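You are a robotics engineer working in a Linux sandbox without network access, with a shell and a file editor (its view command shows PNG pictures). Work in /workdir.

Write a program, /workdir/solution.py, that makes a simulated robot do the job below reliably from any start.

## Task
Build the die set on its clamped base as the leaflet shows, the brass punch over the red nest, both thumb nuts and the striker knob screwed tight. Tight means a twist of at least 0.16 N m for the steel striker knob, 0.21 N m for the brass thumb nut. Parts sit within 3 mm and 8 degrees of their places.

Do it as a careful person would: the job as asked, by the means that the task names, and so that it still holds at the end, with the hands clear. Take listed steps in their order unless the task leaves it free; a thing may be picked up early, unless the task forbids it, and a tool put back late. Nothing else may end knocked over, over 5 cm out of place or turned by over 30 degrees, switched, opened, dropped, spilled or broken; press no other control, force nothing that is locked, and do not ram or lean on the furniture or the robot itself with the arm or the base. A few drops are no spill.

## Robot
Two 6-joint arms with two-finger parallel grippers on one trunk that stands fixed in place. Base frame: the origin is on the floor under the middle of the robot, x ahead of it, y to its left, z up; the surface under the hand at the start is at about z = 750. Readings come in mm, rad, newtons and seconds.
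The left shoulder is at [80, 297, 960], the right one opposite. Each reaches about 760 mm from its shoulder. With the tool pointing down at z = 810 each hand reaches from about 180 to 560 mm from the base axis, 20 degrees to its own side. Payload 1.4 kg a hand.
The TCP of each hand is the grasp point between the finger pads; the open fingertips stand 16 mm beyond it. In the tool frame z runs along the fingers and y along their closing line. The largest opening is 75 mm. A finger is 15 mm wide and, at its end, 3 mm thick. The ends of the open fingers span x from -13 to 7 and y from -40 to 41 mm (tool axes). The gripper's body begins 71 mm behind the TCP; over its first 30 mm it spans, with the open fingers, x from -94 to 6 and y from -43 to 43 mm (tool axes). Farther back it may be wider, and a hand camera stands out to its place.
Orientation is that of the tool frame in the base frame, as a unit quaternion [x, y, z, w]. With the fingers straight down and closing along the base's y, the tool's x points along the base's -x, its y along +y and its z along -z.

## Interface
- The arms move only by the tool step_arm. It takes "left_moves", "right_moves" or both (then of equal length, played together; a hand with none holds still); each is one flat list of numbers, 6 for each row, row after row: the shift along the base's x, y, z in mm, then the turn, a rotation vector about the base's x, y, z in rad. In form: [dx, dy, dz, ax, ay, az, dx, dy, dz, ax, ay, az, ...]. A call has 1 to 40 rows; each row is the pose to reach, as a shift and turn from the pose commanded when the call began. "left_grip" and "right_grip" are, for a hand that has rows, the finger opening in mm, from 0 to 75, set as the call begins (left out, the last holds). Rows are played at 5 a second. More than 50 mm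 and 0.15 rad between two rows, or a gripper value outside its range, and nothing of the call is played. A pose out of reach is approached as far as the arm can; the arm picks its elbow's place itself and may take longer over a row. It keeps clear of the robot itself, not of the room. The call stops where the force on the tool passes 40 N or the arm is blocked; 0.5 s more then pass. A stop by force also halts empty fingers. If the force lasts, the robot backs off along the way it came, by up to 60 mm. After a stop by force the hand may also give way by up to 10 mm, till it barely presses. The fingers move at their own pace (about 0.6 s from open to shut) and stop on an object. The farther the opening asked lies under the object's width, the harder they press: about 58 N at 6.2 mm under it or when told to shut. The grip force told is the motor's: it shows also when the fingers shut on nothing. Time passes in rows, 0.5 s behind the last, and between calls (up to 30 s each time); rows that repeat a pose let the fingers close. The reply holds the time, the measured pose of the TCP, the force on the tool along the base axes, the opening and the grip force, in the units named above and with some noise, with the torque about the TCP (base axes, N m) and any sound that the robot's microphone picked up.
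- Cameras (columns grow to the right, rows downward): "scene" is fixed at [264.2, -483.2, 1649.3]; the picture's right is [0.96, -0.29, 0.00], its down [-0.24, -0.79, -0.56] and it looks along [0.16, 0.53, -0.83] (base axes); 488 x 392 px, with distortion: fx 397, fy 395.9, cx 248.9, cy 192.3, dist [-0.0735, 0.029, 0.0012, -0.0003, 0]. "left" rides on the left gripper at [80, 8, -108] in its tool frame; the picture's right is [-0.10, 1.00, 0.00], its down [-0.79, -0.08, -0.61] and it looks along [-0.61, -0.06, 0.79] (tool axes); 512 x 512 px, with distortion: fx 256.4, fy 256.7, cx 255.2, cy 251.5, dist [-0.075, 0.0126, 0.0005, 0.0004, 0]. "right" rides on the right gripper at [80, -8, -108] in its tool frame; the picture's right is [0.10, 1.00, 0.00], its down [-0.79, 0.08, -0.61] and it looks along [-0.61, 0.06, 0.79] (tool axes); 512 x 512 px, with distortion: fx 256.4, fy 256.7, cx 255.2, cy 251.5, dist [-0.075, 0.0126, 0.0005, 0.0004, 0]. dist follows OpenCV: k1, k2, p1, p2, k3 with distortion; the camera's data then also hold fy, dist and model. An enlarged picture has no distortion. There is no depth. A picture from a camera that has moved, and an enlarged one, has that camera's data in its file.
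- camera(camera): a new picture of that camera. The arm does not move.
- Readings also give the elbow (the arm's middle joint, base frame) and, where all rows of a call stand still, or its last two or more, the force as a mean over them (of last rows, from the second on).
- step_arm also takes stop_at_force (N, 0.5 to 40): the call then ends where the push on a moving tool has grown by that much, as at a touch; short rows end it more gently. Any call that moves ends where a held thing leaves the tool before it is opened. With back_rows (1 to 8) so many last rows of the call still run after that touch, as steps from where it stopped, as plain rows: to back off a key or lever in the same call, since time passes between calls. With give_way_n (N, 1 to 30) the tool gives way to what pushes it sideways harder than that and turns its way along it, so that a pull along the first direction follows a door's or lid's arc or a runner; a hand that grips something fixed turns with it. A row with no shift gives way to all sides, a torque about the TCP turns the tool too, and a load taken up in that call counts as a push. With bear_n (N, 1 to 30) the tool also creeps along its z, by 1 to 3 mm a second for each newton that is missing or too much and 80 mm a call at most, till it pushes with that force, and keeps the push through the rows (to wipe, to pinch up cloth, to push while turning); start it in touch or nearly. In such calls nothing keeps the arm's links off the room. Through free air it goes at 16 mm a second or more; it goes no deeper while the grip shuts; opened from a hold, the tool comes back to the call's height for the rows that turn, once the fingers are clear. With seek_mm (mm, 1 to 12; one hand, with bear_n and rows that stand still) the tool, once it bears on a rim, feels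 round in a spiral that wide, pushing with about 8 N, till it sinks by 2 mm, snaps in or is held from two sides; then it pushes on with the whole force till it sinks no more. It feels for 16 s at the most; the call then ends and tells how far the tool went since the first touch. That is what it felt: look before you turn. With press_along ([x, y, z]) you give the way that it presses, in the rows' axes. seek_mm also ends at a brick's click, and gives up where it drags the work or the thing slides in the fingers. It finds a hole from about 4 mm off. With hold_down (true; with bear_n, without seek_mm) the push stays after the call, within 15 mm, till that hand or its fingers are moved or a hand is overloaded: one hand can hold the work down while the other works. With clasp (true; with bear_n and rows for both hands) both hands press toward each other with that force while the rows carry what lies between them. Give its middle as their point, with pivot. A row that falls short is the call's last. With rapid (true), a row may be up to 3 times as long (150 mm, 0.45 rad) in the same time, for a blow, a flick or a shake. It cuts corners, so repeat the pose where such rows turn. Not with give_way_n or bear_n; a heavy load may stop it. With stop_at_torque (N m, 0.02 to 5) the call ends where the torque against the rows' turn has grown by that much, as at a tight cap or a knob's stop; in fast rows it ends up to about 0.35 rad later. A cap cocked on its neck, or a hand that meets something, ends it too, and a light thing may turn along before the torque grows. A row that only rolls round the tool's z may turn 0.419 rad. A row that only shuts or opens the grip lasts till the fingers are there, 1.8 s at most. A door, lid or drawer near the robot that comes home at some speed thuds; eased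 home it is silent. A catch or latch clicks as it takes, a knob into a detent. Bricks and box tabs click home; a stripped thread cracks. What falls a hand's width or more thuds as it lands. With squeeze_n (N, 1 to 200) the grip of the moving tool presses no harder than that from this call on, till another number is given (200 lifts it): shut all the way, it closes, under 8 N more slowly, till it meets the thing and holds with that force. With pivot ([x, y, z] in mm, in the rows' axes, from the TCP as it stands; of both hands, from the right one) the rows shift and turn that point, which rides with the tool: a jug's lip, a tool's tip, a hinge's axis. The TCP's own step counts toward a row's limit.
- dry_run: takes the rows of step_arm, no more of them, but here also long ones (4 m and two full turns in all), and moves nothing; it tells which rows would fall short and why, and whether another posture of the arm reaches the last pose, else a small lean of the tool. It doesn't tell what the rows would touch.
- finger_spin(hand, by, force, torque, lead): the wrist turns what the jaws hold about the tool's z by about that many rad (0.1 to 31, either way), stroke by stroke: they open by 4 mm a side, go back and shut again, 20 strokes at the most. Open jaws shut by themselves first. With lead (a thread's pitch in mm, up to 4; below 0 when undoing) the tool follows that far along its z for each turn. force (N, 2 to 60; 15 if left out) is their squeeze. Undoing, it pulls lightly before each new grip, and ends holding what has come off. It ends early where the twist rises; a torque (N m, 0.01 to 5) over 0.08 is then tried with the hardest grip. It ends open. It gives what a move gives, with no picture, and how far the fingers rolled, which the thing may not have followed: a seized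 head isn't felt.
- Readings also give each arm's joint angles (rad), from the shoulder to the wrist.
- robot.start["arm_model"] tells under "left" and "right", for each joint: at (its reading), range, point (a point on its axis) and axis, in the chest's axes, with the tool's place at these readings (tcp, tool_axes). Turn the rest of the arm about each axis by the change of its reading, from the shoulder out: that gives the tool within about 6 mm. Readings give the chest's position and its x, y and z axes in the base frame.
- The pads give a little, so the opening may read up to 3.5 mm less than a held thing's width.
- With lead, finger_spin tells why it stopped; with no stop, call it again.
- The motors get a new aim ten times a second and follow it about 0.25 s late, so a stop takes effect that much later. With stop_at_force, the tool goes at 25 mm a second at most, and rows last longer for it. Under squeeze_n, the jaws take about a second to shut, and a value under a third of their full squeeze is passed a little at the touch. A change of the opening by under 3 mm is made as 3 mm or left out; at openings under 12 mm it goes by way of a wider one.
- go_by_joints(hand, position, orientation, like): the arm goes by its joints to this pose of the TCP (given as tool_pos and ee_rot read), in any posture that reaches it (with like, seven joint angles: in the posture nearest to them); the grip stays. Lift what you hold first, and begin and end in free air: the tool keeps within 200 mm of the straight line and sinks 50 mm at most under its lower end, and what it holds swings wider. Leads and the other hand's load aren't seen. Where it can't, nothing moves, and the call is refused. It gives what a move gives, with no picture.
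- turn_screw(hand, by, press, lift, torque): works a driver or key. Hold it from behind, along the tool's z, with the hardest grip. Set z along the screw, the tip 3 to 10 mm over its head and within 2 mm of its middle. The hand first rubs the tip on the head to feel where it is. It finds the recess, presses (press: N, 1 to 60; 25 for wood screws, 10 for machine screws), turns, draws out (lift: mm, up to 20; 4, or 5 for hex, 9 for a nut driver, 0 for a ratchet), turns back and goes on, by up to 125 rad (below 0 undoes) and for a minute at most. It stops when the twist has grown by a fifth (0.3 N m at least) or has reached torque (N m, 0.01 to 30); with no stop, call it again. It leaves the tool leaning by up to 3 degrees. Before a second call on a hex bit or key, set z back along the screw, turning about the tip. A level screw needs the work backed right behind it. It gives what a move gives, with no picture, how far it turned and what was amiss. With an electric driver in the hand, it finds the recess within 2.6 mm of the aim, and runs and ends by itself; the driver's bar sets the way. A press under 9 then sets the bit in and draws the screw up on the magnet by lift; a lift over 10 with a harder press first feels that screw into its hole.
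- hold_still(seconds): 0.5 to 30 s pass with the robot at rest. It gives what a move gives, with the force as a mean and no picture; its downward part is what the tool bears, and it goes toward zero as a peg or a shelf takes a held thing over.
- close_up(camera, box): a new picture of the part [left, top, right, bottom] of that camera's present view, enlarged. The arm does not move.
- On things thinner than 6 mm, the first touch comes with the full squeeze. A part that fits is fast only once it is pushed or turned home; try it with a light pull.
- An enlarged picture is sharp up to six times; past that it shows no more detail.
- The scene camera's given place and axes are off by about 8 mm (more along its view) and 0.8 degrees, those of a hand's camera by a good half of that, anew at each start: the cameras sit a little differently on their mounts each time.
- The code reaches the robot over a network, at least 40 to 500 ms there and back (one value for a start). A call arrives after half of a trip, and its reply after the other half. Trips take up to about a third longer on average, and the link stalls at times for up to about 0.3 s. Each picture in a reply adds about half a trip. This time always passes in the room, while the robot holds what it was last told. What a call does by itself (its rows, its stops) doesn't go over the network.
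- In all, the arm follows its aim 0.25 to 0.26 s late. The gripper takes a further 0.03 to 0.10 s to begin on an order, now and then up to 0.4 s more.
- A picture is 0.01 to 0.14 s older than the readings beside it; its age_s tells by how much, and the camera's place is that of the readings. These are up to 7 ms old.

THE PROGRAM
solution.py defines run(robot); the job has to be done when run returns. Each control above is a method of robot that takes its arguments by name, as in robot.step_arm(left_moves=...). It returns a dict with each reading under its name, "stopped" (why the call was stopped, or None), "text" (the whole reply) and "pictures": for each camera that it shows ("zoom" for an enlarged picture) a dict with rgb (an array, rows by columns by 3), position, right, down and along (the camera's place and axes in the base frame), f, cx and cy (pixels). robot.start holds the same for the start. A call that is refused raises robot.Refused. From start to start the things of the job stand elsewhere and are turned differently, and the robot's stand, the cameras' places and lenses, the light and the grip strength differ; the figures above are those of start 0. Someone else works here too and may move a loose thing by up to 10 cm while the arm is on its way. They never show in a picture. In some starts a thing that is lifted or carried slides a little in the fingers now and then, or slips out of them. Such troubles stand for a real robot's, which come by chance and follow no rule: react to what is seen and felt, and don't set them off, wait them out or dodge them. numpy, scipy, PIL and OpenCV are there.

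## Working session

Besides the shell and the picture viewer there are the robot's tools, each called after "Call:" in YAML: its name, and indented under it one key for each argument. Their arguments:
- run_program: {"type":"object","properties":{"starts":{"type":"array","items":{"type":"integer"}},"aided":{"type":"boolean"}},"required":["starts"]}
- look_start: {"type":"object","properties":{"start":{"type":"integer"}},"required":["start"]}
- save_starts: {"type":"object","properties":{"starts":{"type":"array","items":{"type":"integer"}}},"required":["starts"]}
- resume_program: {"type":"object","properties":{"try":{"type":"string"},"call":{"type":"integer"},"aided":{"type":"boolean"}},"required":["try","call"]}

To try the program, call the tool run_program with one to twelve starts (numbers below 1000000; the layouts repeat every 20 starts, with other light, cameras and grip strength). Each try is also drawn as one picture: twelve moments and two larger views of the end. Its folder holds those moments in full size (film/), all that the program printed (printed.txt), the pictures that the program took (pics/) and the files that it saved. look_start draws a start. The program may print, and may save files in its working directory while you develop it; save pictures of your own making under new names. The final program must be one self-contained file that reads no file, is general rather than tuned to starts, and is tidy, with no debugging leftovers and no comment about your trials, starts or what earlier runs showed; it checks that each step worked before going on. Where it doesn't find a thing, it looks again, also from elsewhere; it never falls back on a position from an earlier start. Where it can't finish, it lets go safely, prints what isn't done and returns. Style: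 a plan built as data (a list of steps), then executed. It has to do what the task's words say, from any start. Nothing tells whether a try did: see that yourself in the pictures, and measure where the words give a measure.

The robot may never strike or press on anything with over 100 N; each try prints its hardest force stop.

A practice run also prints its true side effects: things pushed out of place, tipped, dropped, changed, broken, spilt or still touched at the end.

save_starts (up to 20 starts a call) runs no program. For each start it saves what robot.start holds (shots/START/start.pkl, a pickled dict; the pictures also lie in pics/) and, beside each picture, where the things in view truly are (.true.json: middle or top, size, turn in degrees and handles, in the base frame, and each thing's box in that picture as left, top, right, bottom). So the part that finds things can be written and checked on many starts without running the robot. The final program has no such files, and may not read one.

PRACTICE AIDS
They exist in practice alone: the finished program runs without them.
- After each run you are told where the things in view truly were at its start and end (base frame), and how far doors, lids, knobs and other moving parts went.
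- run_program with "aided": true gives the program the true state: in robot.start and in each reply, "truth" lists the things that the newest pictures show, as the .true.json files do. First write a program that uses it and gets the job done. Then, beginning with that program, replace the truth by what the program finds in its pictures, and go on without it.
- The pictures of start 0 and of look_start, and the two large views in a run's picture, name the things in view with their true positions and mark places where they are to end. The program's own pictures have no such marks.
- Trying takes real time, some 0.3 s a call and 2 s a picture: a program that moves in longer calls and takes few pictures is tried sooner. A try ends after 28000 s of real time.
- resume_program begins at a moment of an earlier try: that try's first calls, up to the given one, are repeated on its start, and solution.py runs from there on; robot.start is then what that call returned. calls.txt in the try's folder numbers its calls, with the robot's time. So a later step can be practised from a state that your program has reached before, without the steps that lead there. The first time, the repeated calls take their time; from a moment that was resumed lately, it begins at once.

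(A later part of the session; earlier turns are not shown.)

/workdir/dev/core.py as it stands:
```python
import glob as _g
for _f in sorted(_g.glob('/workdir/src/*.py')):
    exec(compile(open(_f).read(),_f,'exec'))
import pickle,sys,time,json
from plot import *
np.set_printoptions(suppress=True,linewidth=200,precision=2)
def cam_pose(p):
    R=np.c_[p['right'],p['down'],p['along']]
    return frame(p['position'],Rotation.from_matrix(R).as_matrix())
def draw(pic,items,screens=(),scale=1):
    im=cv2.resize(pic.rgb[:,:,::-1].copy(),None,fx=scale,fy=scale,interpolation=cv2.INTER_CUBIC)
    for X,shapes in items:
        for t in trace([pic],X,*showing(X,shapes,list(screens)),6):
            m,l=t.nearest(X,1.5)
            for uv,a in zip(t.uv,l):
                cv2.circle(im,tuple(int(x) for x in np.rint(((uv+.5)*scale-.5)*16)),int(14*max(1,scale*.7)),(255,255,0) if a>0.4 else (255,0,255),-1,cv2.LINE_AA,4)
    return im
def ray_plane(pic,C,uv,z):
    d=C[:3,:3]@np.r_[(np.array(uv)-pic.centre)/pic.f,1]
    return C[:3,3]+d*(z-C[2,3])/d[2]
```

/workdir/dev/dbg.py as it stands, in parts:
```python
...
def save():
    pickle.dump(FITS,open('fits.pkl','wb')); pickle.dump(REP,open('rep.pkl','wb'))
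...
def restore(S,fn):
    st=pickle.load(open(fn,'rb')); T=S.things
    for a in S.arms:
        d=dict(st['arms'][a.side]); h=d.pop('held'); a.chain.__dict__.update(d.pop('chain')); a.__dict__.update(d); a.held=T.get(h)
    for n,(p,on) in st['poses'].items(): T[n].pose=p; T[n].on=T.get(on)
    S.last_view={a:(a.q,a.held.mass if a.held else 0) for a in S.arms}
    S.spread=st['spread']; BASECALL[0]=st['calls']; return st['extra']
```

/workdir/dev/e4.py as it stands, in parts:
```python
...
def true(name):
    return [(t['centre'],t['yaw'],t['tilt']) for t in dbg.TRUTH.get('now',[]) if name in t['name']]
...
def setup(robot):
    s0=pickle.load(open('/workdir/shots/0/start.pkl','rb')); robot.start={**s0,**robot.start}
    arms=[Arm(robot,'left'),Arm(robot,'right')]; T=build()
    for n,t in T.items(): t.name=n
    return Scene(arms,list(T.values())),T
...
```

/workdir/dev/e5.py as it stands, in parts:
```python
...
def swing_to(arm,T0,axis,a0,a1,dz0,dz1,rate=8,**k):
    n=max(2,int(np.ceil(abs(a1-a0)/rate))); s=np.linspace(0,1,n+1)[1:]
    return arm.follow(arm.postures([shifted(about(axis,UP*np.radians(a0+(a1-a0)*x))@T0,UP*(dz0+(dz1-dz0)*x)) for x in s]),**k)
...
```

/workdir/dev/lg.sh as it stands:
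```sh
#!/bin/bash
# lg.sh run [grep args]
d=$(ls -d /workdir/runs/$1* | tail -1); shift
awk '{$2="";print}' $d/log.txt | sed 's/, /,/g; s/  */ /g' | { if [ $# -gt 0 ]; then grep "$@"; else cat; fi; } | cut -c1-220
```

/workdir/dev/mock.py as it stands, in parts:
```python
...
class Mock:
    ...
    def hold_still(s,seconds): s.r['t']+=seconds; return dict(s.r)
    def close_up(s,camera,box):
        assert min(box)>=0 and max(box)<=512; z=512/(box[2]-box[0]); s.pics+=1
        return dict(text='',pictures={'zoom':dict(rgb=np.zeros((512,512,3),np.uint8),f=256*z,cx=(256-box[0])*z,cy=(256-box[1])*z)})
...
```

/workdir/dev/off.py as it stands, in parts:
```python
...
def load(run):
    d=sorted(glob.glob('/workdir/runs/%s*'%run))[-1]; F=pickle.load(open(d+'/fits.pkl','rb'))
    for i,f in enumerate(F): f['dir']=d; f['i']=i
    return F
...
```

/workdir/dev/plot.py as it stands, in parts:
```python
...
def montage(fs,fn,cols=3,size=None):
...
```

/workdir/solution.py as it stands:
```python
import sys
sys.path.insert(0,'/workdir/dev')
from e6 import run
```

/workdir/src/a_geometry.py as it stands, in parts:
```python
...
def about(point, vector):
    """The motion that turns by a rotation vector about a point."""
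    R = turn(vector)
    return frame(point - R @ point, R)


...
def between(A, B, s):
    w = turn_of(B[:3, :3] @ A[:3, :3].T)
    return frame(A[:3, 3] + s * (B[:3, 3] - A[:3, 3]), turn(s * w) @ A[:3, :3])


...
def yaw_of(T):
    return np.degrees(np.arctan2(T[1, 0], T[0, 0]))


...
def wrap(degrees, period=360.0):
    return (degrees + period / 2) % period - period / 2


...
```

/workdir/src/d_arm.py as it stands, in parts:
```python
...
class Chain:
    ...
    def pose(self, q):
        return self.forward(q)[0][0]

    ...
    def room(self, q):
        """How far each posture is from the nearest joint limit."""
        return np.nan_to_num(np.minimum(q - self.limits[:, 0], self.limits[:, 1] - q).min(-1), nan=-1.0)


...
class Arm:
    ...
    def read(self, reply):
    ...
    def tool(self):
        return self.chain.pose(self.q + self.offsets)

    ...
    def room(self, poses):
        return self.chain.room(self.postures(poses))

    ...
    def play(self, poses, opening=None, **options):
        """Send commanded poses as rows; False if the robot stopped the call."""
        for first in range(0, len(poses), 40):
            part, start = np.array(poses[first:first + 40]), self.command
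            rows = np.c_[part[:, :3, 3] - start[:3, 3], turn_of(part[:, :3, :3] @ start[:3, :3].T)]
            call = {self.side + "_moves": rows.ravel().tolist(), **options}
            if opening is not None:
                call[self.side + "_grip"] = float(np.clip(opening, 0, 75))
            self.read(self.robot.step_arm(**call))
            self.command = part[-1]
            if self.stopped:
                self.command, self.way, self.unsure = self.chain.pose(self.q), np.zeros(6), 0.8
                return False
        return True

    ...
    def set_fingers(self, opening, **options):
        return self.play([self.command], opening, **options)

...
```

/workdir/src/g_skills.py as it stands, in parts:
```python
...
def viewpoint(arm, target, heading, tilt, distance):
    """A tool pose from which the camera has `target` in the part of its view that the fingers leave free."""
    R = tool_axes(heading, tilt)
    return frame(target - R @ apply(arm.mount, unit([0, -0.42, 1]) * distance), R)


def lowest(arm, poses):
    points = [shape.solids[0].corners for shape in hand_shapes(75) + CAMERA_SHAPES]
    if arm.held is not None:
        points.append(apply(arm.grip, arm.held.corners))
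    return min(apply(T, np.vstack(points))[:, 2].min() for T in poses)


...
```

Call:
resume_program:
  try: "013_start0"
  call: 432
  aided: true

```text
start 0: the program crashed; ended at 548 s after 2 calls; force stops 0; side effects: none; picture: runs/014_start0/film.png
truly, at the start (base frame, mm): silver punch plate middle [475.0, -261.0, 772.0], turned -61.0 degrees; green backing plate middle [550.0, -220.0, 771.0], turned -61.0 degrees; red nest middle [406.0, 131.0, 771.0], turned -64.0 degrees; yellow die spring middle [469.0, 287.0, 789.0], turned -64.0 degrees; bronze bush middle [517.0, 181.0, 774.0], turned -64.0 degrees; brass punch middle [619.0, -8.0, 775.0], turned -85.0 degrees; blue nest middle [358.0, 232.0, 771.0], turned -64.0 degrees; yellow die spring middle [494.0, 235.0, 789.0], turned -64.0 degrees; bronze bush middle [463.0, 156.0, 774.0], turned -64.0 degrees; black punch middle [610.0, 101.0, 775.0], turned -85.0 degrees; steel striker knob middle [614.0, 47.0, 789.0], turned -85.0 degrees; brass thumb nut middle [413.0, 260.0, 766.0], turned -64.0 degrees; brass thumb nut middle [438.0, 208.0, 766.0], turned -64.0 degrees; plate rest middle [515.0, -239.0, 758.0], turned -61.0 degrees; wooden peg board middle [436.0, 207.0, 763.0], turned -64.0 degrees; steel weight middle [460.0, 434.0, 759.0], turned -90.0 degrees
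truly, at the end (base frame, mm): silver punch plate middle [484.0, 9.0, 842.0], turned 90.0 degrees; green backing plate middle [484.0, 10.0, 863.0], turned 90.0 degrees; red nest middle [484.0, 33.0, 772.0], turned -35.0 degrees; yellow die spring middle [484.0, 74.0, 798.0], turned -96.0 degrees; bronze bush middle [484.0, 74.0, 843.0], turned -94.0 degrees; brass punch middle [483.0, 32.0, 839.0], turned -41.0 degrees; blue nest middle [484.0, -13.0, 772.0], turned -135.0 degrees; yellow die spring middle [484.0, -55.0, 798.0], turned -97.0 degrees; bronze bush middle [484.0, -54.0, 843.0], turned -96.0 degrees; black punch middle [484.0, -14.0, 839.0], turned -131.0 degrees; steel striker knob middle [615.0, 47.0, 789.0], turned -85.0 degrees; brass thumb nut middle [484.0, 74.0, 883.0], turned -65.0 degrees; brass thumb nut middle [438.0, 208.0, 766.0], turned -64.0 degrees; punch block middle [615.0, 47.0, 767.0], turned -85.0 degrees; wooden peg board middle [436.0, 207.0, 763.0], turned -65.0 degrees; leaflet middle [783.0, -68.0, 883.0], turned -93.0 degrees
Traceback (most recent call last):
  File "/workdir/dev/e6.py", line 12, in run
    swing_to(arm,T0,axis,0,165,0,0,opening=nut.width+10)
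    ~~~~~~~~^^^^^^^^^^^^^^^^^^^^^^^^^^^^^^^^^^^^^^^^^^^^
  File "/workdir/dev/e5.py", line 14, in swing_to
    return arm.follow(arm.postures([shifted(about(axis,UP*np.radians(a0+(a1-a0)*x))@T0,UP*(dz0+(dz1-dz0)*x)) for x in s]),**k)
           ~~~~~~~~~~^^^^^^^^^^^^^^^^^^^^^^^^^^^^^^^^^^^^^^^^^^^^^^^^^^^^^^^^^^^^^^^^^^^^^^^^^^^^^^^^^^^^^^^^^^^^^^^^^^^^^^^^^
  File "/workdir/src/d_arm.py", line 134, in follow
    done = self.play(self.chain.forward(aims + aims[-1:])[0], **options)
  File "/workdir/src/d_arm.py", line 118, in play
    self.read(self.robot.step_arm(**call))
              ~~~~~~~~~~~~~~~~~~~^^^^^^^^
  File "/workdir/dev/dbg.py", line 17, in g
    rep=f(**k); s._note(rep)
Refused: row 1 steps farther than a row can; nothing moved
```

```bash
cd /workdir; dev/lg.sh 014 -v -e fit -e STATE
```

```text
awk: fatal: cannot open file `/workdir/runs/014_start0/log.txt' for reading: No such file or directory
```

```bash
cd /workdir; python3 - <<'E'
s=open('src/d_arm.py').read()
s=s.replace('''        for first in range(0, len(poses), 40):
''','''        counts = [int(1 + max(d / 49, angle / 8.5)) for d, angle in map(gap, [self.command, *poses], poses)]
        poses = [between(A, B, (i + 1) / n) for A, B, n in zip([self.command, *poses], poses, counts) for i in range(n)]
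        for first in range(0, len(poses), 40):
''')
open('src/d_arm.py','w').write(s)
E
```

```text
(no output)
```

Call:
resume_program:
  try: "013_start0"
  call: 432
  aided: true

```text
start 0: the program crashed; ended at 1091 s after 315 calls; force stops 0; side effects: none; picture: runs/015_start0/film.png
truly, at the start (base frame, mm): silver punch plate middle [475.0, -261.0, 772.0], turned -61.0 degrees; green backing plate middle [550.0, -220.0, 771.0], turned -61.0 degrees; red nest middle [406.0, 131.0, 771.0], turned -64.0 degrees; yellow die spring middle [469.0, 287.0, 789.0], turned -64.0 degrees; bronze bush middle [517.0, 181.0, 774.0], turned -64.0 degrees; brass punch middle [619.0, -8.0, 775.0], turned -85.0 degrees; blue nest middle [358.0, 232.0, 771.0], turned -64.0 degrees; yellow die spring middle [494.0, 235.0, 789.0], turned -64.0 degrees; bronze bush middle [463.0, 156.0, 774.0], turned -64.0 degrees; black punch middle [610.0, 101.0, 775.0], turned -85.0 degrees; steel striker knob middle [614.0, 47.0, 789.0], turned -85.0 degrees; brass thumb nut middle [413.0, 260.0, 766.0], turned -64.0 degrees; brass thumb nut middle [438.0, 208.0, 766.0], turned -64.0 degrees; plate rest middle [515.0, -239.0, 758.0], turned -61.0 degrees; wooden peg board middle [436.0, 207.0, 763.0], turned -64.0 degrees; steel weight middle [460.0, 434.0, 759.0], turned -90.0 degrees
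truly, at the end (base frame, mm): silver punch plate middle [483.0, 9.0, 842.0], turned 90.0 degrees; green backing plate middle [484.0, 10.0, 863.0], turned 90.0 degrees; red nest middle [484.0, 33.0, 772.0], turned -35.0 degrees; yellow die spring middle [484.0, 74.0, 798.0], turned -96.0 degrees; bronze bush middle [484.0, 74.0, 843.0], turned -95.0 degrees; brass punch middle [483.0, 32.0, 839.0], turned -41.0 degrees; blue nest middle [484.0, -13.0, 772.0], turned -135.0 degrees; yellow die spring middle [484.0, -55.0, 798.0], turned -98.0 degrees; bronze bush middle [484.0, -54.0, 843.0], turned -96.0 degrees; black punch middle [484.0, -14.0, 839.0], turned -131.0 degrees; steel striker knob middle [615.0, 47.0, 789.0], turned -85.0 degrees; brass thumb nut middle [484.0, 74.0, 876.0], turned 64.0 degrees; brass thumb nut middle [438.0, 208.0, 766.0], turned -64.0 degrees; punch block middle [615.0, 47.0, 767.0], turned -85.0 degrees; wooden peg board middle [436.0, 207.0, 763.0], turned -65.0 degrees; leaflet middle [783.0, -68.0, 883.0], turned -93.0 degrees
Traceback (most recent call last):
  File "/workdir/dev/e6.py", line 25, in run
    arm.set_fingers(nut.width+10); arm.slide(shifted(arm.tool(),UP*30),30,free=False); S.look(arm,nut); log(true('nut'))
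                                   ~~~~~~~~~^^^^^^^^^^^^^^^^^^^^^^^^^^^^^^^^^^^^^^^^^
  File "/workdir/src/d_arm.py", line 164, in slide
    return self.follow(self.postures([between(start, goal, s) for s in eased(rows)]), **options)
           ~~~~~~~~~~~^^^^^^^^^^^^^^^^^^^^^^^^^^^^^^^^^^^^^^^^^^^^^^^^^^^^^^^^^^^^^^^^^^^^^^^^^^
  File "/workdir/src/d_arm.py", line 130, in follow
    raise Trouble("a pose is out of reach")
core.Trouble: a pose is out of reach
```

```bash
cd /workdir; dev/lg.sh 015 -v -e fit -e STATE
```

```text
4 stroke 0 up 7.69 ([484.0,74.0,883.0],-65.0,0)
5 closed 29.3 [-0.4,1.1,-0.5] [-0.12,0.05,-0.05]
6 M,F [[0.07],[-0.2]]
10 stroke 1 up 7.37 ([484.0,74.0,882.0],131.0,0)
11 closed 28.6 [7.5,-5.2,6.2] [0.02,0.2,-0.03]
12 M,F [[0.09],[1.0]]
16 stroke 2 up 6.85 ([484.0,74.0,881.0],-34.0,0)
17 closed 29.3 [9.3,-5.0,1.9] [-0.01,0.02,-0.05]
18 M,F [[0.07],[-2.7]]
22 stroke 3 up 6.14 ([484.0,74.0,881.0],160.0,0)
23 closed 28.7 [-11.1,6.7,-0.2] [-0.1,-0.16,-0.04]
24 M,F [[0.09],[-0.1]]
28 stroke 4 up 5.66 ([484.0,74.0,880.0],-4.0,0)
29 closed 29.3 [6.1,-5.2,3.5] [0.01,0.09,0.01]
30 M,F [[0.05],[-0.1]]
34 stroke 5 up 5.13 ([484.0,74.0,880.0],-169.0,0)
35 closed 28.6 [-9.4,7.1,-0.8] [-0.19,-0.21,-0.01]
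36 M,F [[0.09],[-0.1]]
40 stroke 6 up 4.38 ([484.0,74.0,879.0],26.0,0)
41 closed 29.3 [7.8,-4.5,7.1] [-0.02,0.05,0.01]
42 M,F [[0.08],[0.7]]
46 stroke 7 up 3.94 ([484.0,74.0,879.0],-139.0,0)
47 closed 28.7 [8.7,-5.5,2.1] [0.01,0.14,0.0]
48 M,F [[0.06],[0.0]]
52 stroke 8 up 3.44 ([484.0,74.0,878.0],56.0,0)
53 closed 29.3 [-6.0,3.6,0.3] [-0.15,-0.12,0.0]
54 M,F [[0.11],[-0.9]]
58 stroke 9 up 2.58 ([484.0,74.0,877.0],-108.0,0)
59 closed 28.7 [-5.6,3.8,0.1] [-0.12,-0.04,-0.05]
60 M,F [[0.06],[0.4]]
64 stroke 10 up 2.11 ([484.0,74.0,877.0],86.0,0)
65 closed 29.3 [7.8,-5.1,6.2] [-0.02,0.14,0.01]
66 M,F [[0.08],[0.4]]
70 stroke 11 up 1.6 ([484.0,74.0,876.0],-78.0,0)
71 closed 28.7 [-10.0,6.3,0.3] [-0.18,-0.21,0.0]
79 M,F [[0.04,0.1,0.09,0.1,0.05,0.06,0.1,0.09],[0.0,0.9,0.9,0.8,-0.1,-0.4,0.2,-0.6]]
83 stroke 12 up 0.85 ([484.0,74.0,876.0],116.0,0)
84 closed 29.3 [7.2,-4.5,1.6] [-0.12,-0.03,0.0]
92 M,F [[0.19,0.22,0.3,0.27,0.21,0.35,0.31,0.17],[0.1,-5.9,-3.0,-2.9,-0.3,2.7,-0.1,-0.2]]
96 stroke 13 up 0.7 ([484.0,74.0,876.0],76.0,0)
97 closed 28.8 [6.9,-3.9,3.4] [0.02,0.09,0.03]
105 M,F [[0.06,0.21,0.36,0.12,0.23,0.32,0.26,0.17],[0.8,0.2,-0.9,-3.4,-0.3,0.7,1.5,-2.3]]
109 stroke 14 up 0.62 ([484.0,74.0,876.0],74.0,0)
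110 closed 28.8 [-9.1,6.2,0.5] [-0.08,-0.09,0.04]
118 M,F [[0.12,0.24,0.35,0.1,0.23,0.33,0.11,0.2],[0.6,-0.1,-1.5,0.8,0.3,-0.8,-2.9,-1.9]]
122 stroke 15 up 0.9 ([484.0,74.0,876.0],73.0,0)
123 closed 28.7 [-8.9,6.5,-0.1] [-0.13,-0.14,0.06]
131 M,F [[0.14,0.25,0.44,0.11,0.3,0.33,0.03,0.24],[1.8,1.6,0.4,0.2,0.7,0.5,0.8,0.1]]
135 stroke 16 up 0.9 ([484.0,74.0,876.0],72.0,0)
136 closed 28.7 [8.4,-5.7,5.7] [-0.04,0.08,-0.02]
144 M,F [[0.16,0.28,0.41,0.14,0.25,0.35,0.09,0.17],[1.2,-0.9,1.1,0.0,-0.1,-0.4,0.2,-0.8]]
148 stroke 17 up 0.95 ([484.0,74.0,876.0],71.0,0)
149 closed 28.7 [-9.2,6.9,0.1] [-0.27,-0.17,-0.04]
157 M,F [[0.15,0.34,0.33,0.17,0.28,0.33,0.13,0.26],[1.6,-0.8,0.4,-0.1,-0.1,0.2,-0.3,-0.4]]
161 stroke 18 up 1.08 ([484.0,74.0,876.0],70.0,0)
162 closed 28.7 [8.9,-5.1,4.0] [0.02,0.2,0.04]
170 M,F [[0.18,0.32,0.37,0.15,0.3,0.32,0.1,0.25],[2.1,0.1,-2.7,-4.3,0.0,0.6,-2.8,-3.4]]
174 stroke 19 up 1.04 ([484.0,74.0,876.0],69.0,0)
175 closed 28.6 [-6.7,4.1,-0.1] [-0.14,-0.14,-0.04]
183 M,F [[0.2,0.33,0.31,0.2,0.32,0.36,0.11,0.28],[0.7,1.1,-0.6,0.2,-0.1,-0.3,-0.5,0.5]]
187 stroke 20 up 1.13 ([484.0,74.0,876.0],69.0,0)
188 closed 28.7 [7.0,-4.2,2.2] [-0.12,0.03,-0.02]
196 M,F [[0.18,0.33,0.29,0.21,0.31,0.32,0.15,0.24],[-1.4,-1.9,-1.9,-2.0,-0.5,-4.2,-4.6,4.7]]
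200 stroke 21 up 0.82 ([484.0,74.0,876.0],68.0,0)
201 closed 28.7 [-8.2,4.9,0.5] [-0.13,-0.07,-0.04]
209 M,F [[0.19,0.31,0.24,0.21,0.35,0.31,0.19,0.33],[0.2,0.3,0.0,0.0,0.9,0.4,-0.4,-0.6]]
213 stroke 22 up 0.9 ([484.0,74.0,876.0],67.0,0)
214 closed 28.7 [8.1,-6.1,5.8] [0.02,0.27,-0.09]
222 M,F [[0.19,0.31,0.22,0.25,0.32,0.27,0.16,0.31],[1.0,-3.2,-3.3,0.4,0.1,-0.3,0.1,0.2]]
226 stroke 23 up 0.96 ([484.0,74.0,876.0],67.0,0)
227 closed 28.6 [7.9,-4.3,5.4] [0.04,0.11,-0.06]
235 M,F [[0.2,0.33,0.21,0.23,0.3,0.22,0.17,0.28],[1.7,-0.1,-0.5,0.0,0.2,0.1,0.1,-0.2]]
239 stroke 24 up 0.96 ([484.0,74.0,876.0],66.0,0)
240 closed 28.8 [-9.0,6.6,0.8] [-0.09,-0.09,-0.05]
248 M,F [[0.22,0.29,0.12,0.19,0.33,0.23,0.17,0.33],[1.9,1.3,0.1,0.3,-0.4,-1.7,-0.4,-2.0]]
252 stroke 25 up 0.94 ([484.0,74.0,876.0],66.0,0)
253 closed 28.8 [-5.2,2.5,0.4] [-0.05,-0.07,-0.06]
261 M,F [[0.22,0.37,0.19,0.21,0.36,0.2,0.19,0.29],[1.5,-0.6,0.4,-0.8,0.2,-0.5,-2.1,-1.1]]
265 stroke 26 up 1.43 ([484.0,74.0,876.0],65.0,0)
266 closed 28.8 [8.6,-6.0,3.7] [-0.01,0.16,-0.03]
274 M,F [[0.19,0.37,0.1,0.24,0.32,0.2,0.22,0.33],[0.1,-6.9,-0.5,-0.7,-0.9,-2.3,-1.7,-2.4]]
278 stroke 27 up 1.3 ([484.0,74.0,876.0],65.0,0)
279 closed 28.8 [-9.9,6.3,-0.1] [-0.11,-0.05,-0.07]
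287 M,F [[0.19,0.35,0.06,0.27,0.34,0.17,0.16,0.32],[0.1,0.6,0.4,0.4,0.0,-0.1,-0.5,0.2]]
291 stroke 28 up 1.12 ([484.0,74.0,876.0],64.0,0)
292 closed 28.8 [-3.6,1.6,-0.1] [-0.07,-0.1,-0.05]
300 M,F [[0.22,0.37,0.08,0.24,0.31,0.11,0.25,0.36],[0.7,-0.7,-0.1,1.3,-0.4,0.0,-1.3,-0.5]]
304 stroke 29 up 0.97 ([484.0,74.0,876.0],64.0,0)
305 closed 28.8 [-2.9,0.8,0.8] [-0.04,-0.1,0.0]
313 M,F [[0.23,0.31,0.05,0.25,0.39,0.13,0.26,0.34],[-1.0,1.3,0.5,-0.6,0.5,-0.3,0.5,0.0]]
```

```bash
cd /workdir; grep STATE runs/015_start0/log.txt | head -3; cat > dev/e7.py <<'E'
from e5 import *
def run(robot):
    robot=dbg.Spy(robot)
    try:
        S,T=setup(robot); L,R=S.arms; base=T['base']; G=dbg.restore(S,'/workdir/runs/015_start0/state_s12.pkl')
        arm=L; nut=S['nut 1']; axis=nut.pose[:3,3]; T0=nut.pose@G
        def state(tag):
            robot.close_up(camera='left',box=[200,200,300,300]); r=robot.hold_still(seconds=.5)
            log(tag,'hand',yaw_of(arm.tool()),'M',arm.moment,np.array(r['left_moment']),'F',arm.force,'w',arm.width,true('nut')[0])
        arm.set_fingers(0,squeeze_n=200); state('closed')
        swing_to(arm,T0,axis,165,0,0,0,free=False,stop_at_torque=0.25); state('stop')
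        a=165+wrap(yaw_of(arm.tool())-yaw_of(about(axis,UP*np.radians(165))@T0))
        for k in range(16):
            swing_to(arm,T0,axis,a,a-4,0,0,free=False); a-=4; state('step')
        arm.set_fingers(40); state('open')
    finally: dbg.save()
E
sed -i 's/e6/e7/' solution.py
```

```text
  64  695.3 STATE s10 call 496
  70  708.9 STATE s11 call 502
  83  729.3 STATE s12 call 515
```

Call:
resume_program:
  try: "015_start0"
  call: 515
  aided: true

```text
start 0: the program ran to its end; ended at 779 s after 57 calls; force stops 0; side effects: none; picture: runs/016_start0/film.png
truly, at the start (base frame, mm): silver punch plate middle [475.0, -261.0, 772.0], turned -61.0 degrees; green backing plate middle [550.0, -220.0, 771.0], turned -61.0 degrees; red nest middle [406.0, 131.0, 771.0], turned -64.0 degrees; yellow die spring middle [469.0, 287.0, 789.0], turned -64.0 degrees; bronze bush middle [517.0, 181.0, 774.0], turned -64.0 degrees; brass punch middle [619.0, -8.0, 775.0], turned -85.0 degrees; blue nest middle [358.0, 232.0, 771.0], turned -64.0 degrees; yellow die spring middle [494.0, 235.0, 789.0], turned -64.0 degrees; bronze bush middle [463.0, 156.0, 774.0], turned -64.0 degrees; black punch middle [610.0, 101.0, 775.0], turned -85.0 degrees; steel striker knob middle [614.0, 47.0, 789.0], turned -85.0 degrees; brass thumb nut middle [413.0, 260.0, 766.0], turned -64.0 degrees; brass thumb nut middle [438.0, 208.0, 766.0], turned -64.0 degrees; plate rest middle [515.0, -239.0, 758.0], turned -61.0 degrees; wooden peg board middle [436.0, 207.0, 763.0], turned -64.0 degrees; steel weight middle [460.0, 434.0, 759.0], turned -90.0 degrees
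truly, at the end (base frame, mm): silver punch plate middle [483.0, 9.0, 842.0], turned 90.0 degrees; green backing plate middle [484.0, 10.0, 863.0], turned 89.0 degrees; red nest middle [484.0, 33.0, 772.0], turned -35.0 degrees; yellow die spring middle [484.0, 74.0, 798.0], turned -96.0 degrees; brass punch middle [483.0, 32.0, 839.0], turned -41.0 degrees; blue nest middle [484.0, -13.0, 772.0], turned -135.0 degrees; yellow die spring middle [484.0, -55.0, 798.0], turned -98.0 degrees; bronze bush middle [484.0, -54.0, 843.0], turned -96.0 degrees; black punch middle [484.0, -14.0, 839.0], turned -131.0 degrees; steel striker knob middle [615.0, 47.0, 789.0], turned -85.0 degrees; brass thumb nut middle [484.0, 74.0, 876.0], turned 62.0 degrees; brass thumb nut middle [438.0, 208.0, 766.0], turned -64.0 degrees; punch block middle [615.0, 47.0, 767.0], turned -85.0 degrees; wooden peg board middle [436.0, 207.0, 763.0], turned -65.0 degrees; leaflet middle [783.0, -68.0, 883.0], turned -93.0 degrees; plate rest middle [515.0, -239.0, 758.0], turned -61.0 degrees
```

```bash
cd /workdir; dev/lg.sh 016 -v -e fit -e STATE
```

```text
3 closed hand -126.07 M [-0.04,0.21,-0.08] [-0.06,0.22,-0.11] F [7.5,-4.9,6.6] w 28.8 ([484.0,74.0,876.0],116.0,0)
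4 !! step_arm stopped in row 7 (left hand): the torque grew by the amount asked; the commanded pose is now the measured one ['stopped in row 7 (left hand): the torque grew by the amount asked; the commanded pose is now t
6 stop hand -160.27 M [-0.09,-0.1,-0.29] [0.18,0.13,-0.18] F [-8.8,5.6,-3.6] w 28.8 ([484.0,74.0,876.0],82.0,0)
9 step hand -160.83 M [0.11,0.03,0.35] [0.07,-0.01,0.27] F [-5.6,2.5,0.7] w 28.8 ([484.0,74.0,876.0],82.0,0)
12 step hand -164.37 M [0.01,-0.01,0.38] [-0.03,-0.05,0.3] F [6.4,-5.2,2.8] w 28.8 ([484.0,74.0,876.0],79.0,0)
15 step hand -169.15 M [0.08,0.07,0.26] [0.03,-0.03,0.23] F [7.7,-4.4,2.6] w 28.7 ([484.0,74.0,876.0],78.0,0)
18 step hand -173.76 M [0.07,0.02,0.12] [0.01,-0.02,0.12] F [7.5,-3.9,3.1] w 28.3 ([484.0,74.0,876.0],78.0,0)
21 step hand -176.63 M [0.09,0.03,0.33] [0.09,-0.05,0.27] F [6.9,-5.4,2.7] w 28.1 ([484.0,74.0,876.0],78.0,0)
24 step hand 179.91 M [0.19,-0.02,0.5] [0.06,-0.06,0.39] F [-0.9,-0.5,-0.3] w 28.0 ([484.0,74.0,876.0],76.0,0)
27 step hand 176.53 M [0.21,0.05,0.56] [0.12,0.05,0.47] F [6.5,-4.3,2.7] w 28.1 ([484.0,74.0,876.0],73.0,0)
30 step hand 173.15 M [0.12,0.0,0.62] [0.16,0.01,0.56] F [5.8,-4.8,1.9] w 28.1 ([484.0,74.0,876.0],70.0,0)
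33 step hand 169.65 M [0.22,0.01,0.72] [0.22,-0.02,0.66] F [-5.4,1.9,-0.4] w 28.1 ([484.0,74.0,876.0],67.0,0)
36 step hand 166.04 M [0.19,0.04,0.87] [0.29,0.0,0.73] F [6.6,-3.8,2.9] w 28.3 ([484.0,74.0,876.0],65.0,0)
39 step hand 162.08 M [0.22,0.02,0.78] [0.03,-0.03,0.69] F [2.7,-2.4,4.8] w 28.4 ([484.0,74.0,876.0],63.0,0)
42 step hand 157.21 M [0.13,0.05,0.67] [0.1,0.07,0.6] F [7.9,-5.6,1.9] w 28.7 ([484.0,74.0,876.0],62.0,0)
45 step hand 152.75 M [0.06,-0.07,0.52] [0.09,-0.07,0.52] F [-4.8,1.9,0.4] w 28.8 ([484.0,74.0,876.0],62.0,0)
48 step hand 147.83 M [0.12,-0.1,0.36] [0.19,-0.08,0.35] F [3.7,-3.2,2.0] w 28.8 ([484.0,74.0,876.0],62.0,0)
51 step hand 142.69 M [0.05,-0.08,0.25] [0.16,0.0,0.24] F [4.1,-2.8,3.4] w 28.6 ([484.0,74.0,876.0],62.0,0)
54 step hand 138.7 M [0.09,-0.06,0.28] [0.03,-0.1,0.23] F [-8.5,3.3,0.6] w 28.1 ([484.0,74.0,876.0],62.0,0)
57 open hand 138.49 M [0.01,0.01,-0.03] [0.04,-0.04,-0.04] F [0.6,0.0,0.2] w 40.2 ([484.0,74.0,876.0],62.0,0)
```

```bash
cd /workdir/dev; python3 - <<'E'
from plot import *
montage([cv2.imread(f'../shots/{i}/pics/000_scene.png')[60:380,130:488] for i in range(20)],'../tmp/m.png',5,320)
E
```

```text
(no output)
```

View /workdir/tmp/m.png

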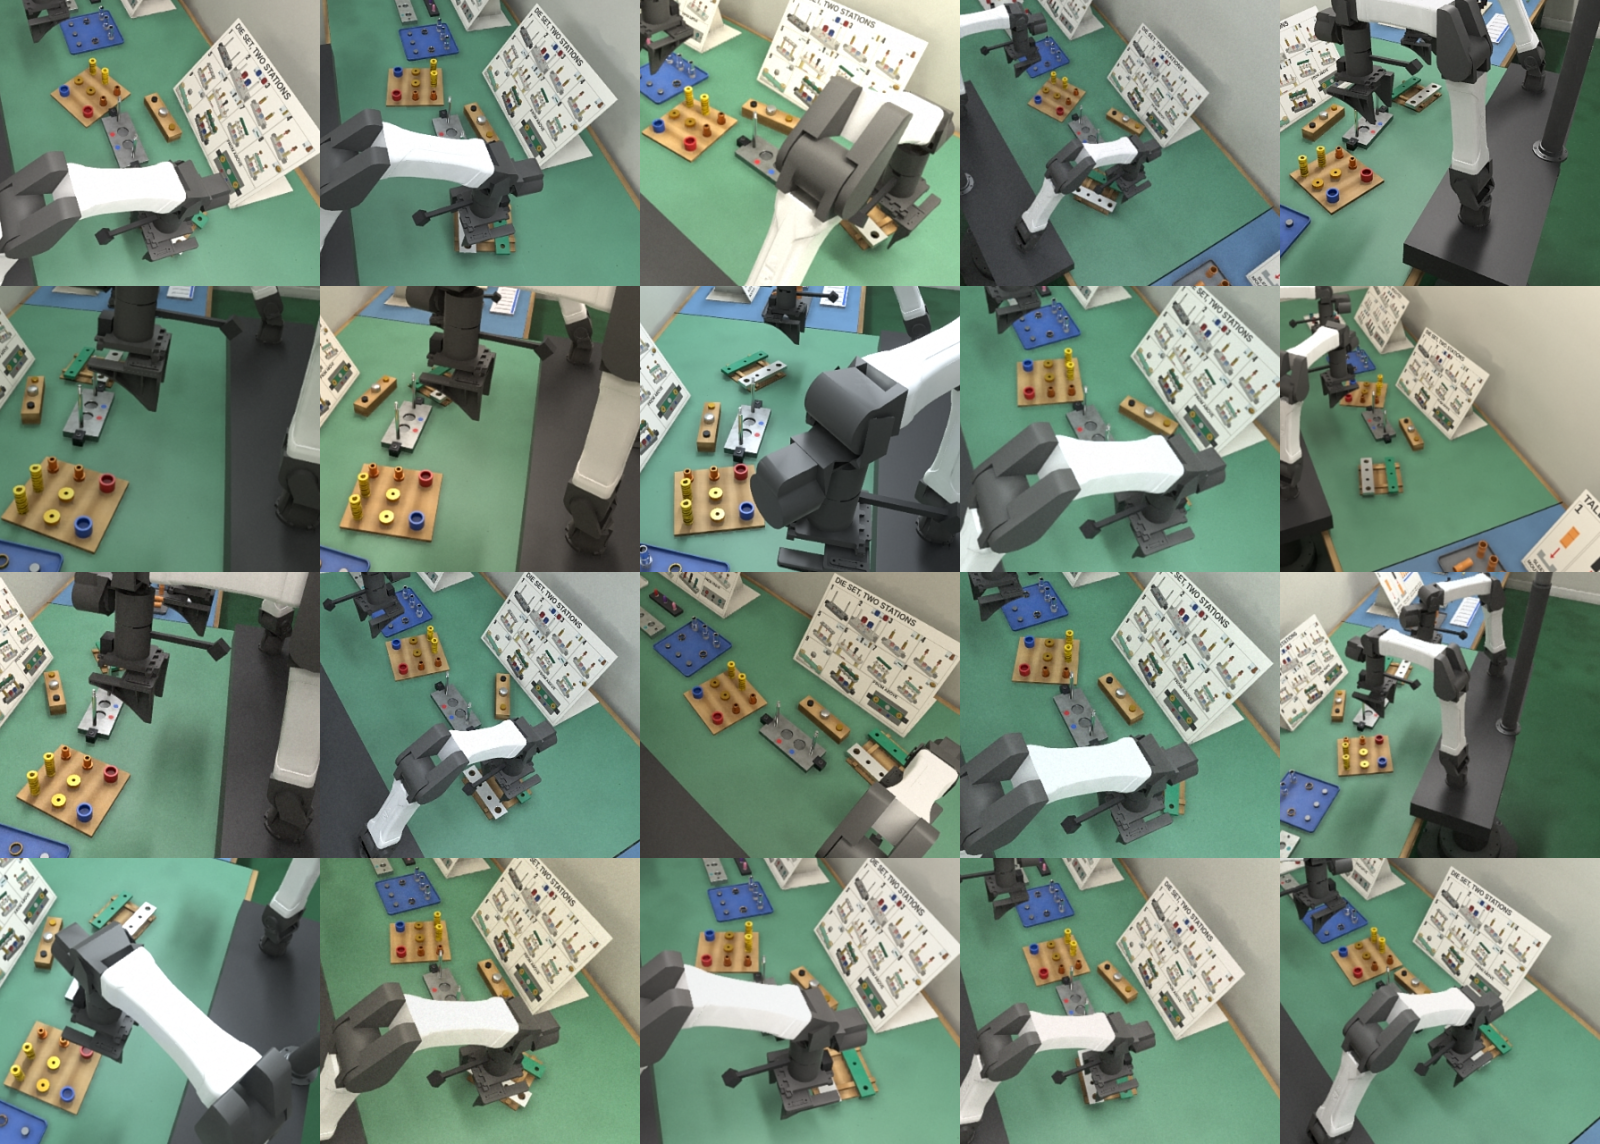

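```bash
cd /workdir/dev; python3 - <<'E'
from core import *
import glob
for i in range(20):
    tr={}
    for f in glob.glob(f'../shots/{i}/pics/*.true.json'):
        for t in json.load(open(f))['things']: tr[t['name']]=t
    print(i,*[(n[:5],tr[n]['centre'][:2],tr[n]['yaw'])+((tr[n]['size'],tr[n]['tilt']) if n=='leaflet' and i<9 else ()) for n in ('leaflet','brass punch','black punch','green backing plate') if n in tr])
class R: start=pickle.load(open('../shots/0/start.pkl','rb'))
L=Arm(R,'left')
for tgt in [(470,20),(450,220),(610,0),(500,-100)]:
  for d in (280,330,380):
    az=np.degrees(np.arctan2(tgt[1]-297,tgt[0]-80))
    P=[viewpoint(L,np.r_[tgt,760],az,t,d) for t in range(-15,50,5)]; r=L.room(P); k=np.argmax(r>.08)
    print(tgt,d,'az %.0f tilt'%az,-15+5*k,P[k][:3,3],'low %.0f'%lowest(L,[P[k]]))
E
```

```text
0 ('brass', [619.0, -8.0], -85.0) ('black', [610.0, 101.0], -85.0) ('green', [550.0, -220.0], -61.0)
1 ('brass', [585.0, -16.0], -83.0) ('black', [572.0, 93.0], -83.0) ('green', [524.0, -272.0], -105.0)
2 ('brass', [608.0, 69.0], -78.0) ('black', [587.0, 176.0], -78.0) ('green', [566.0, -247.0], -105.0)
3 ('brass', [665.0, -65.0], -66.0) ('black', [621.0, 36.0], -66.0) ('green', [428.0, -195.0], -58.0)
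4 ('brass', [608.0, 3.0], -94.0) ('black', [615.0, 113.0], -94.0) ('green', [478.0, -239.0], -101.0)
5 ('brass', [647.0, -56.0], -74.0) ('black', [617.0, 49.0], -74.0) ('green', [567.0, -197.0], -95.0)
6 ('brass', [598.0, -134.0], -101.0) ('black', [618.0, -26.0], -101.0) ('green', [480.0, -218.0], -116.0)
7 ('brass', [592.0, -26.0], -79.0) ('black', [570.0, 81.0], -79.0) ('green', [563.0, -280.0], -126.0)
8 ('brass', [665.0, -51.0], -61.0) ('black', [612.0, 45.0], -61.0) ('green', [574.0, -193.0], -88.0)
9 ('brass', [573.0, -155.0], -93.0) ('black', [579.0, -45.0], -93.0) ('green', [421.0, -273.0], -107.0)
10 ('brass', [665.0, -69.0], -59.0) ('black', [609.0, 26.0], -59.0) ('green', [549.0, -246.0], -56.0)
11 ('brass', [605.0, -70.0], -125.0) ('black', [668.0, 20.0], -125.0) ('green', [491.0, -268.0], -88.0)
12 ('brass', [593.0, -62.0], -93.0) ('black', [599.0, 48.0], -93.0) ('green', [650.0, -212.0], -96.0)
13 ('brass', [613.0, -36.0], -83.0) ('black', [601.0, 74.0], -83.0) ('green', [607.0, -252.0], -125.0)
14 ('brass', [633.0, -14.0], -68.0) ('black', [592.0, 88.0], -68.0) ('green', [543.0, -269.0], -86.0)
15 ('brass', [651.0, -199.0], -77.0) ('black', [626.0, -92.0], -77.0) ('green', [515.0, -325.0], -105.0)
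16 ('brass', [630.0, -62.0], -90.0) ('black', [630.0, 48.0], -90.0) ('green', [566.0, -234.0], -56.0)
17 ('brass', [627.0, -33.0], -74.0) ('black', [597.0, 73.0], -74.0) ('green', [621.0, -225.0], -92.0)
18 ('brass', [648.0, -4.0], -76.0) ('black', [621.0, 102.0], -76.0) ('green', [512.0, -246.0], -99.0)
19 ('brass', [570.0, -18.0], -85.0) ('black', [561.0, 92.0], -85.0) ('green', [641.0, -228.0], -92.0)
(470, 20) 280 az -35 tilt 10 [452.97  31.17 921.62] low 905
(470, 20) 330 az -35 tilt 10 [436.54  44.38 966.96] low 950
(470, 20) 380 az -35 tilt 15 [ 402.38   70.2  1005.89] low 989
(450, 220) 280 az -12 tilt 0 [457.7  217.62 922.7 ] low 907
(450, 220) 330 az -12 tilt 5 [427.39 225.22 969.78] low 953
(450, 220) 380 az -12 tilt 10 [ 389.23  234.46 1012.29] low 995
(610, 0) 280 az -29 tilt 30 [544.72  35.71 904.91] low 888
(610, 0) 330 az -29 tilt 25 [528.64  46.17 949.19] low 932
(610, 0) 380 az -29 tilt 25 [501.28  62.95 987.53] low 970
(500, -100) 280 az -43 tilt 25 [454.79 -58.31 910.84] low 894
(500, -100) 330 az -43 tilt 25 [432.36 -35.37 949.19] low 932
(500, -100) 380 az -43 tilt 20 [424.69 -26.38 997.62] low 980
```

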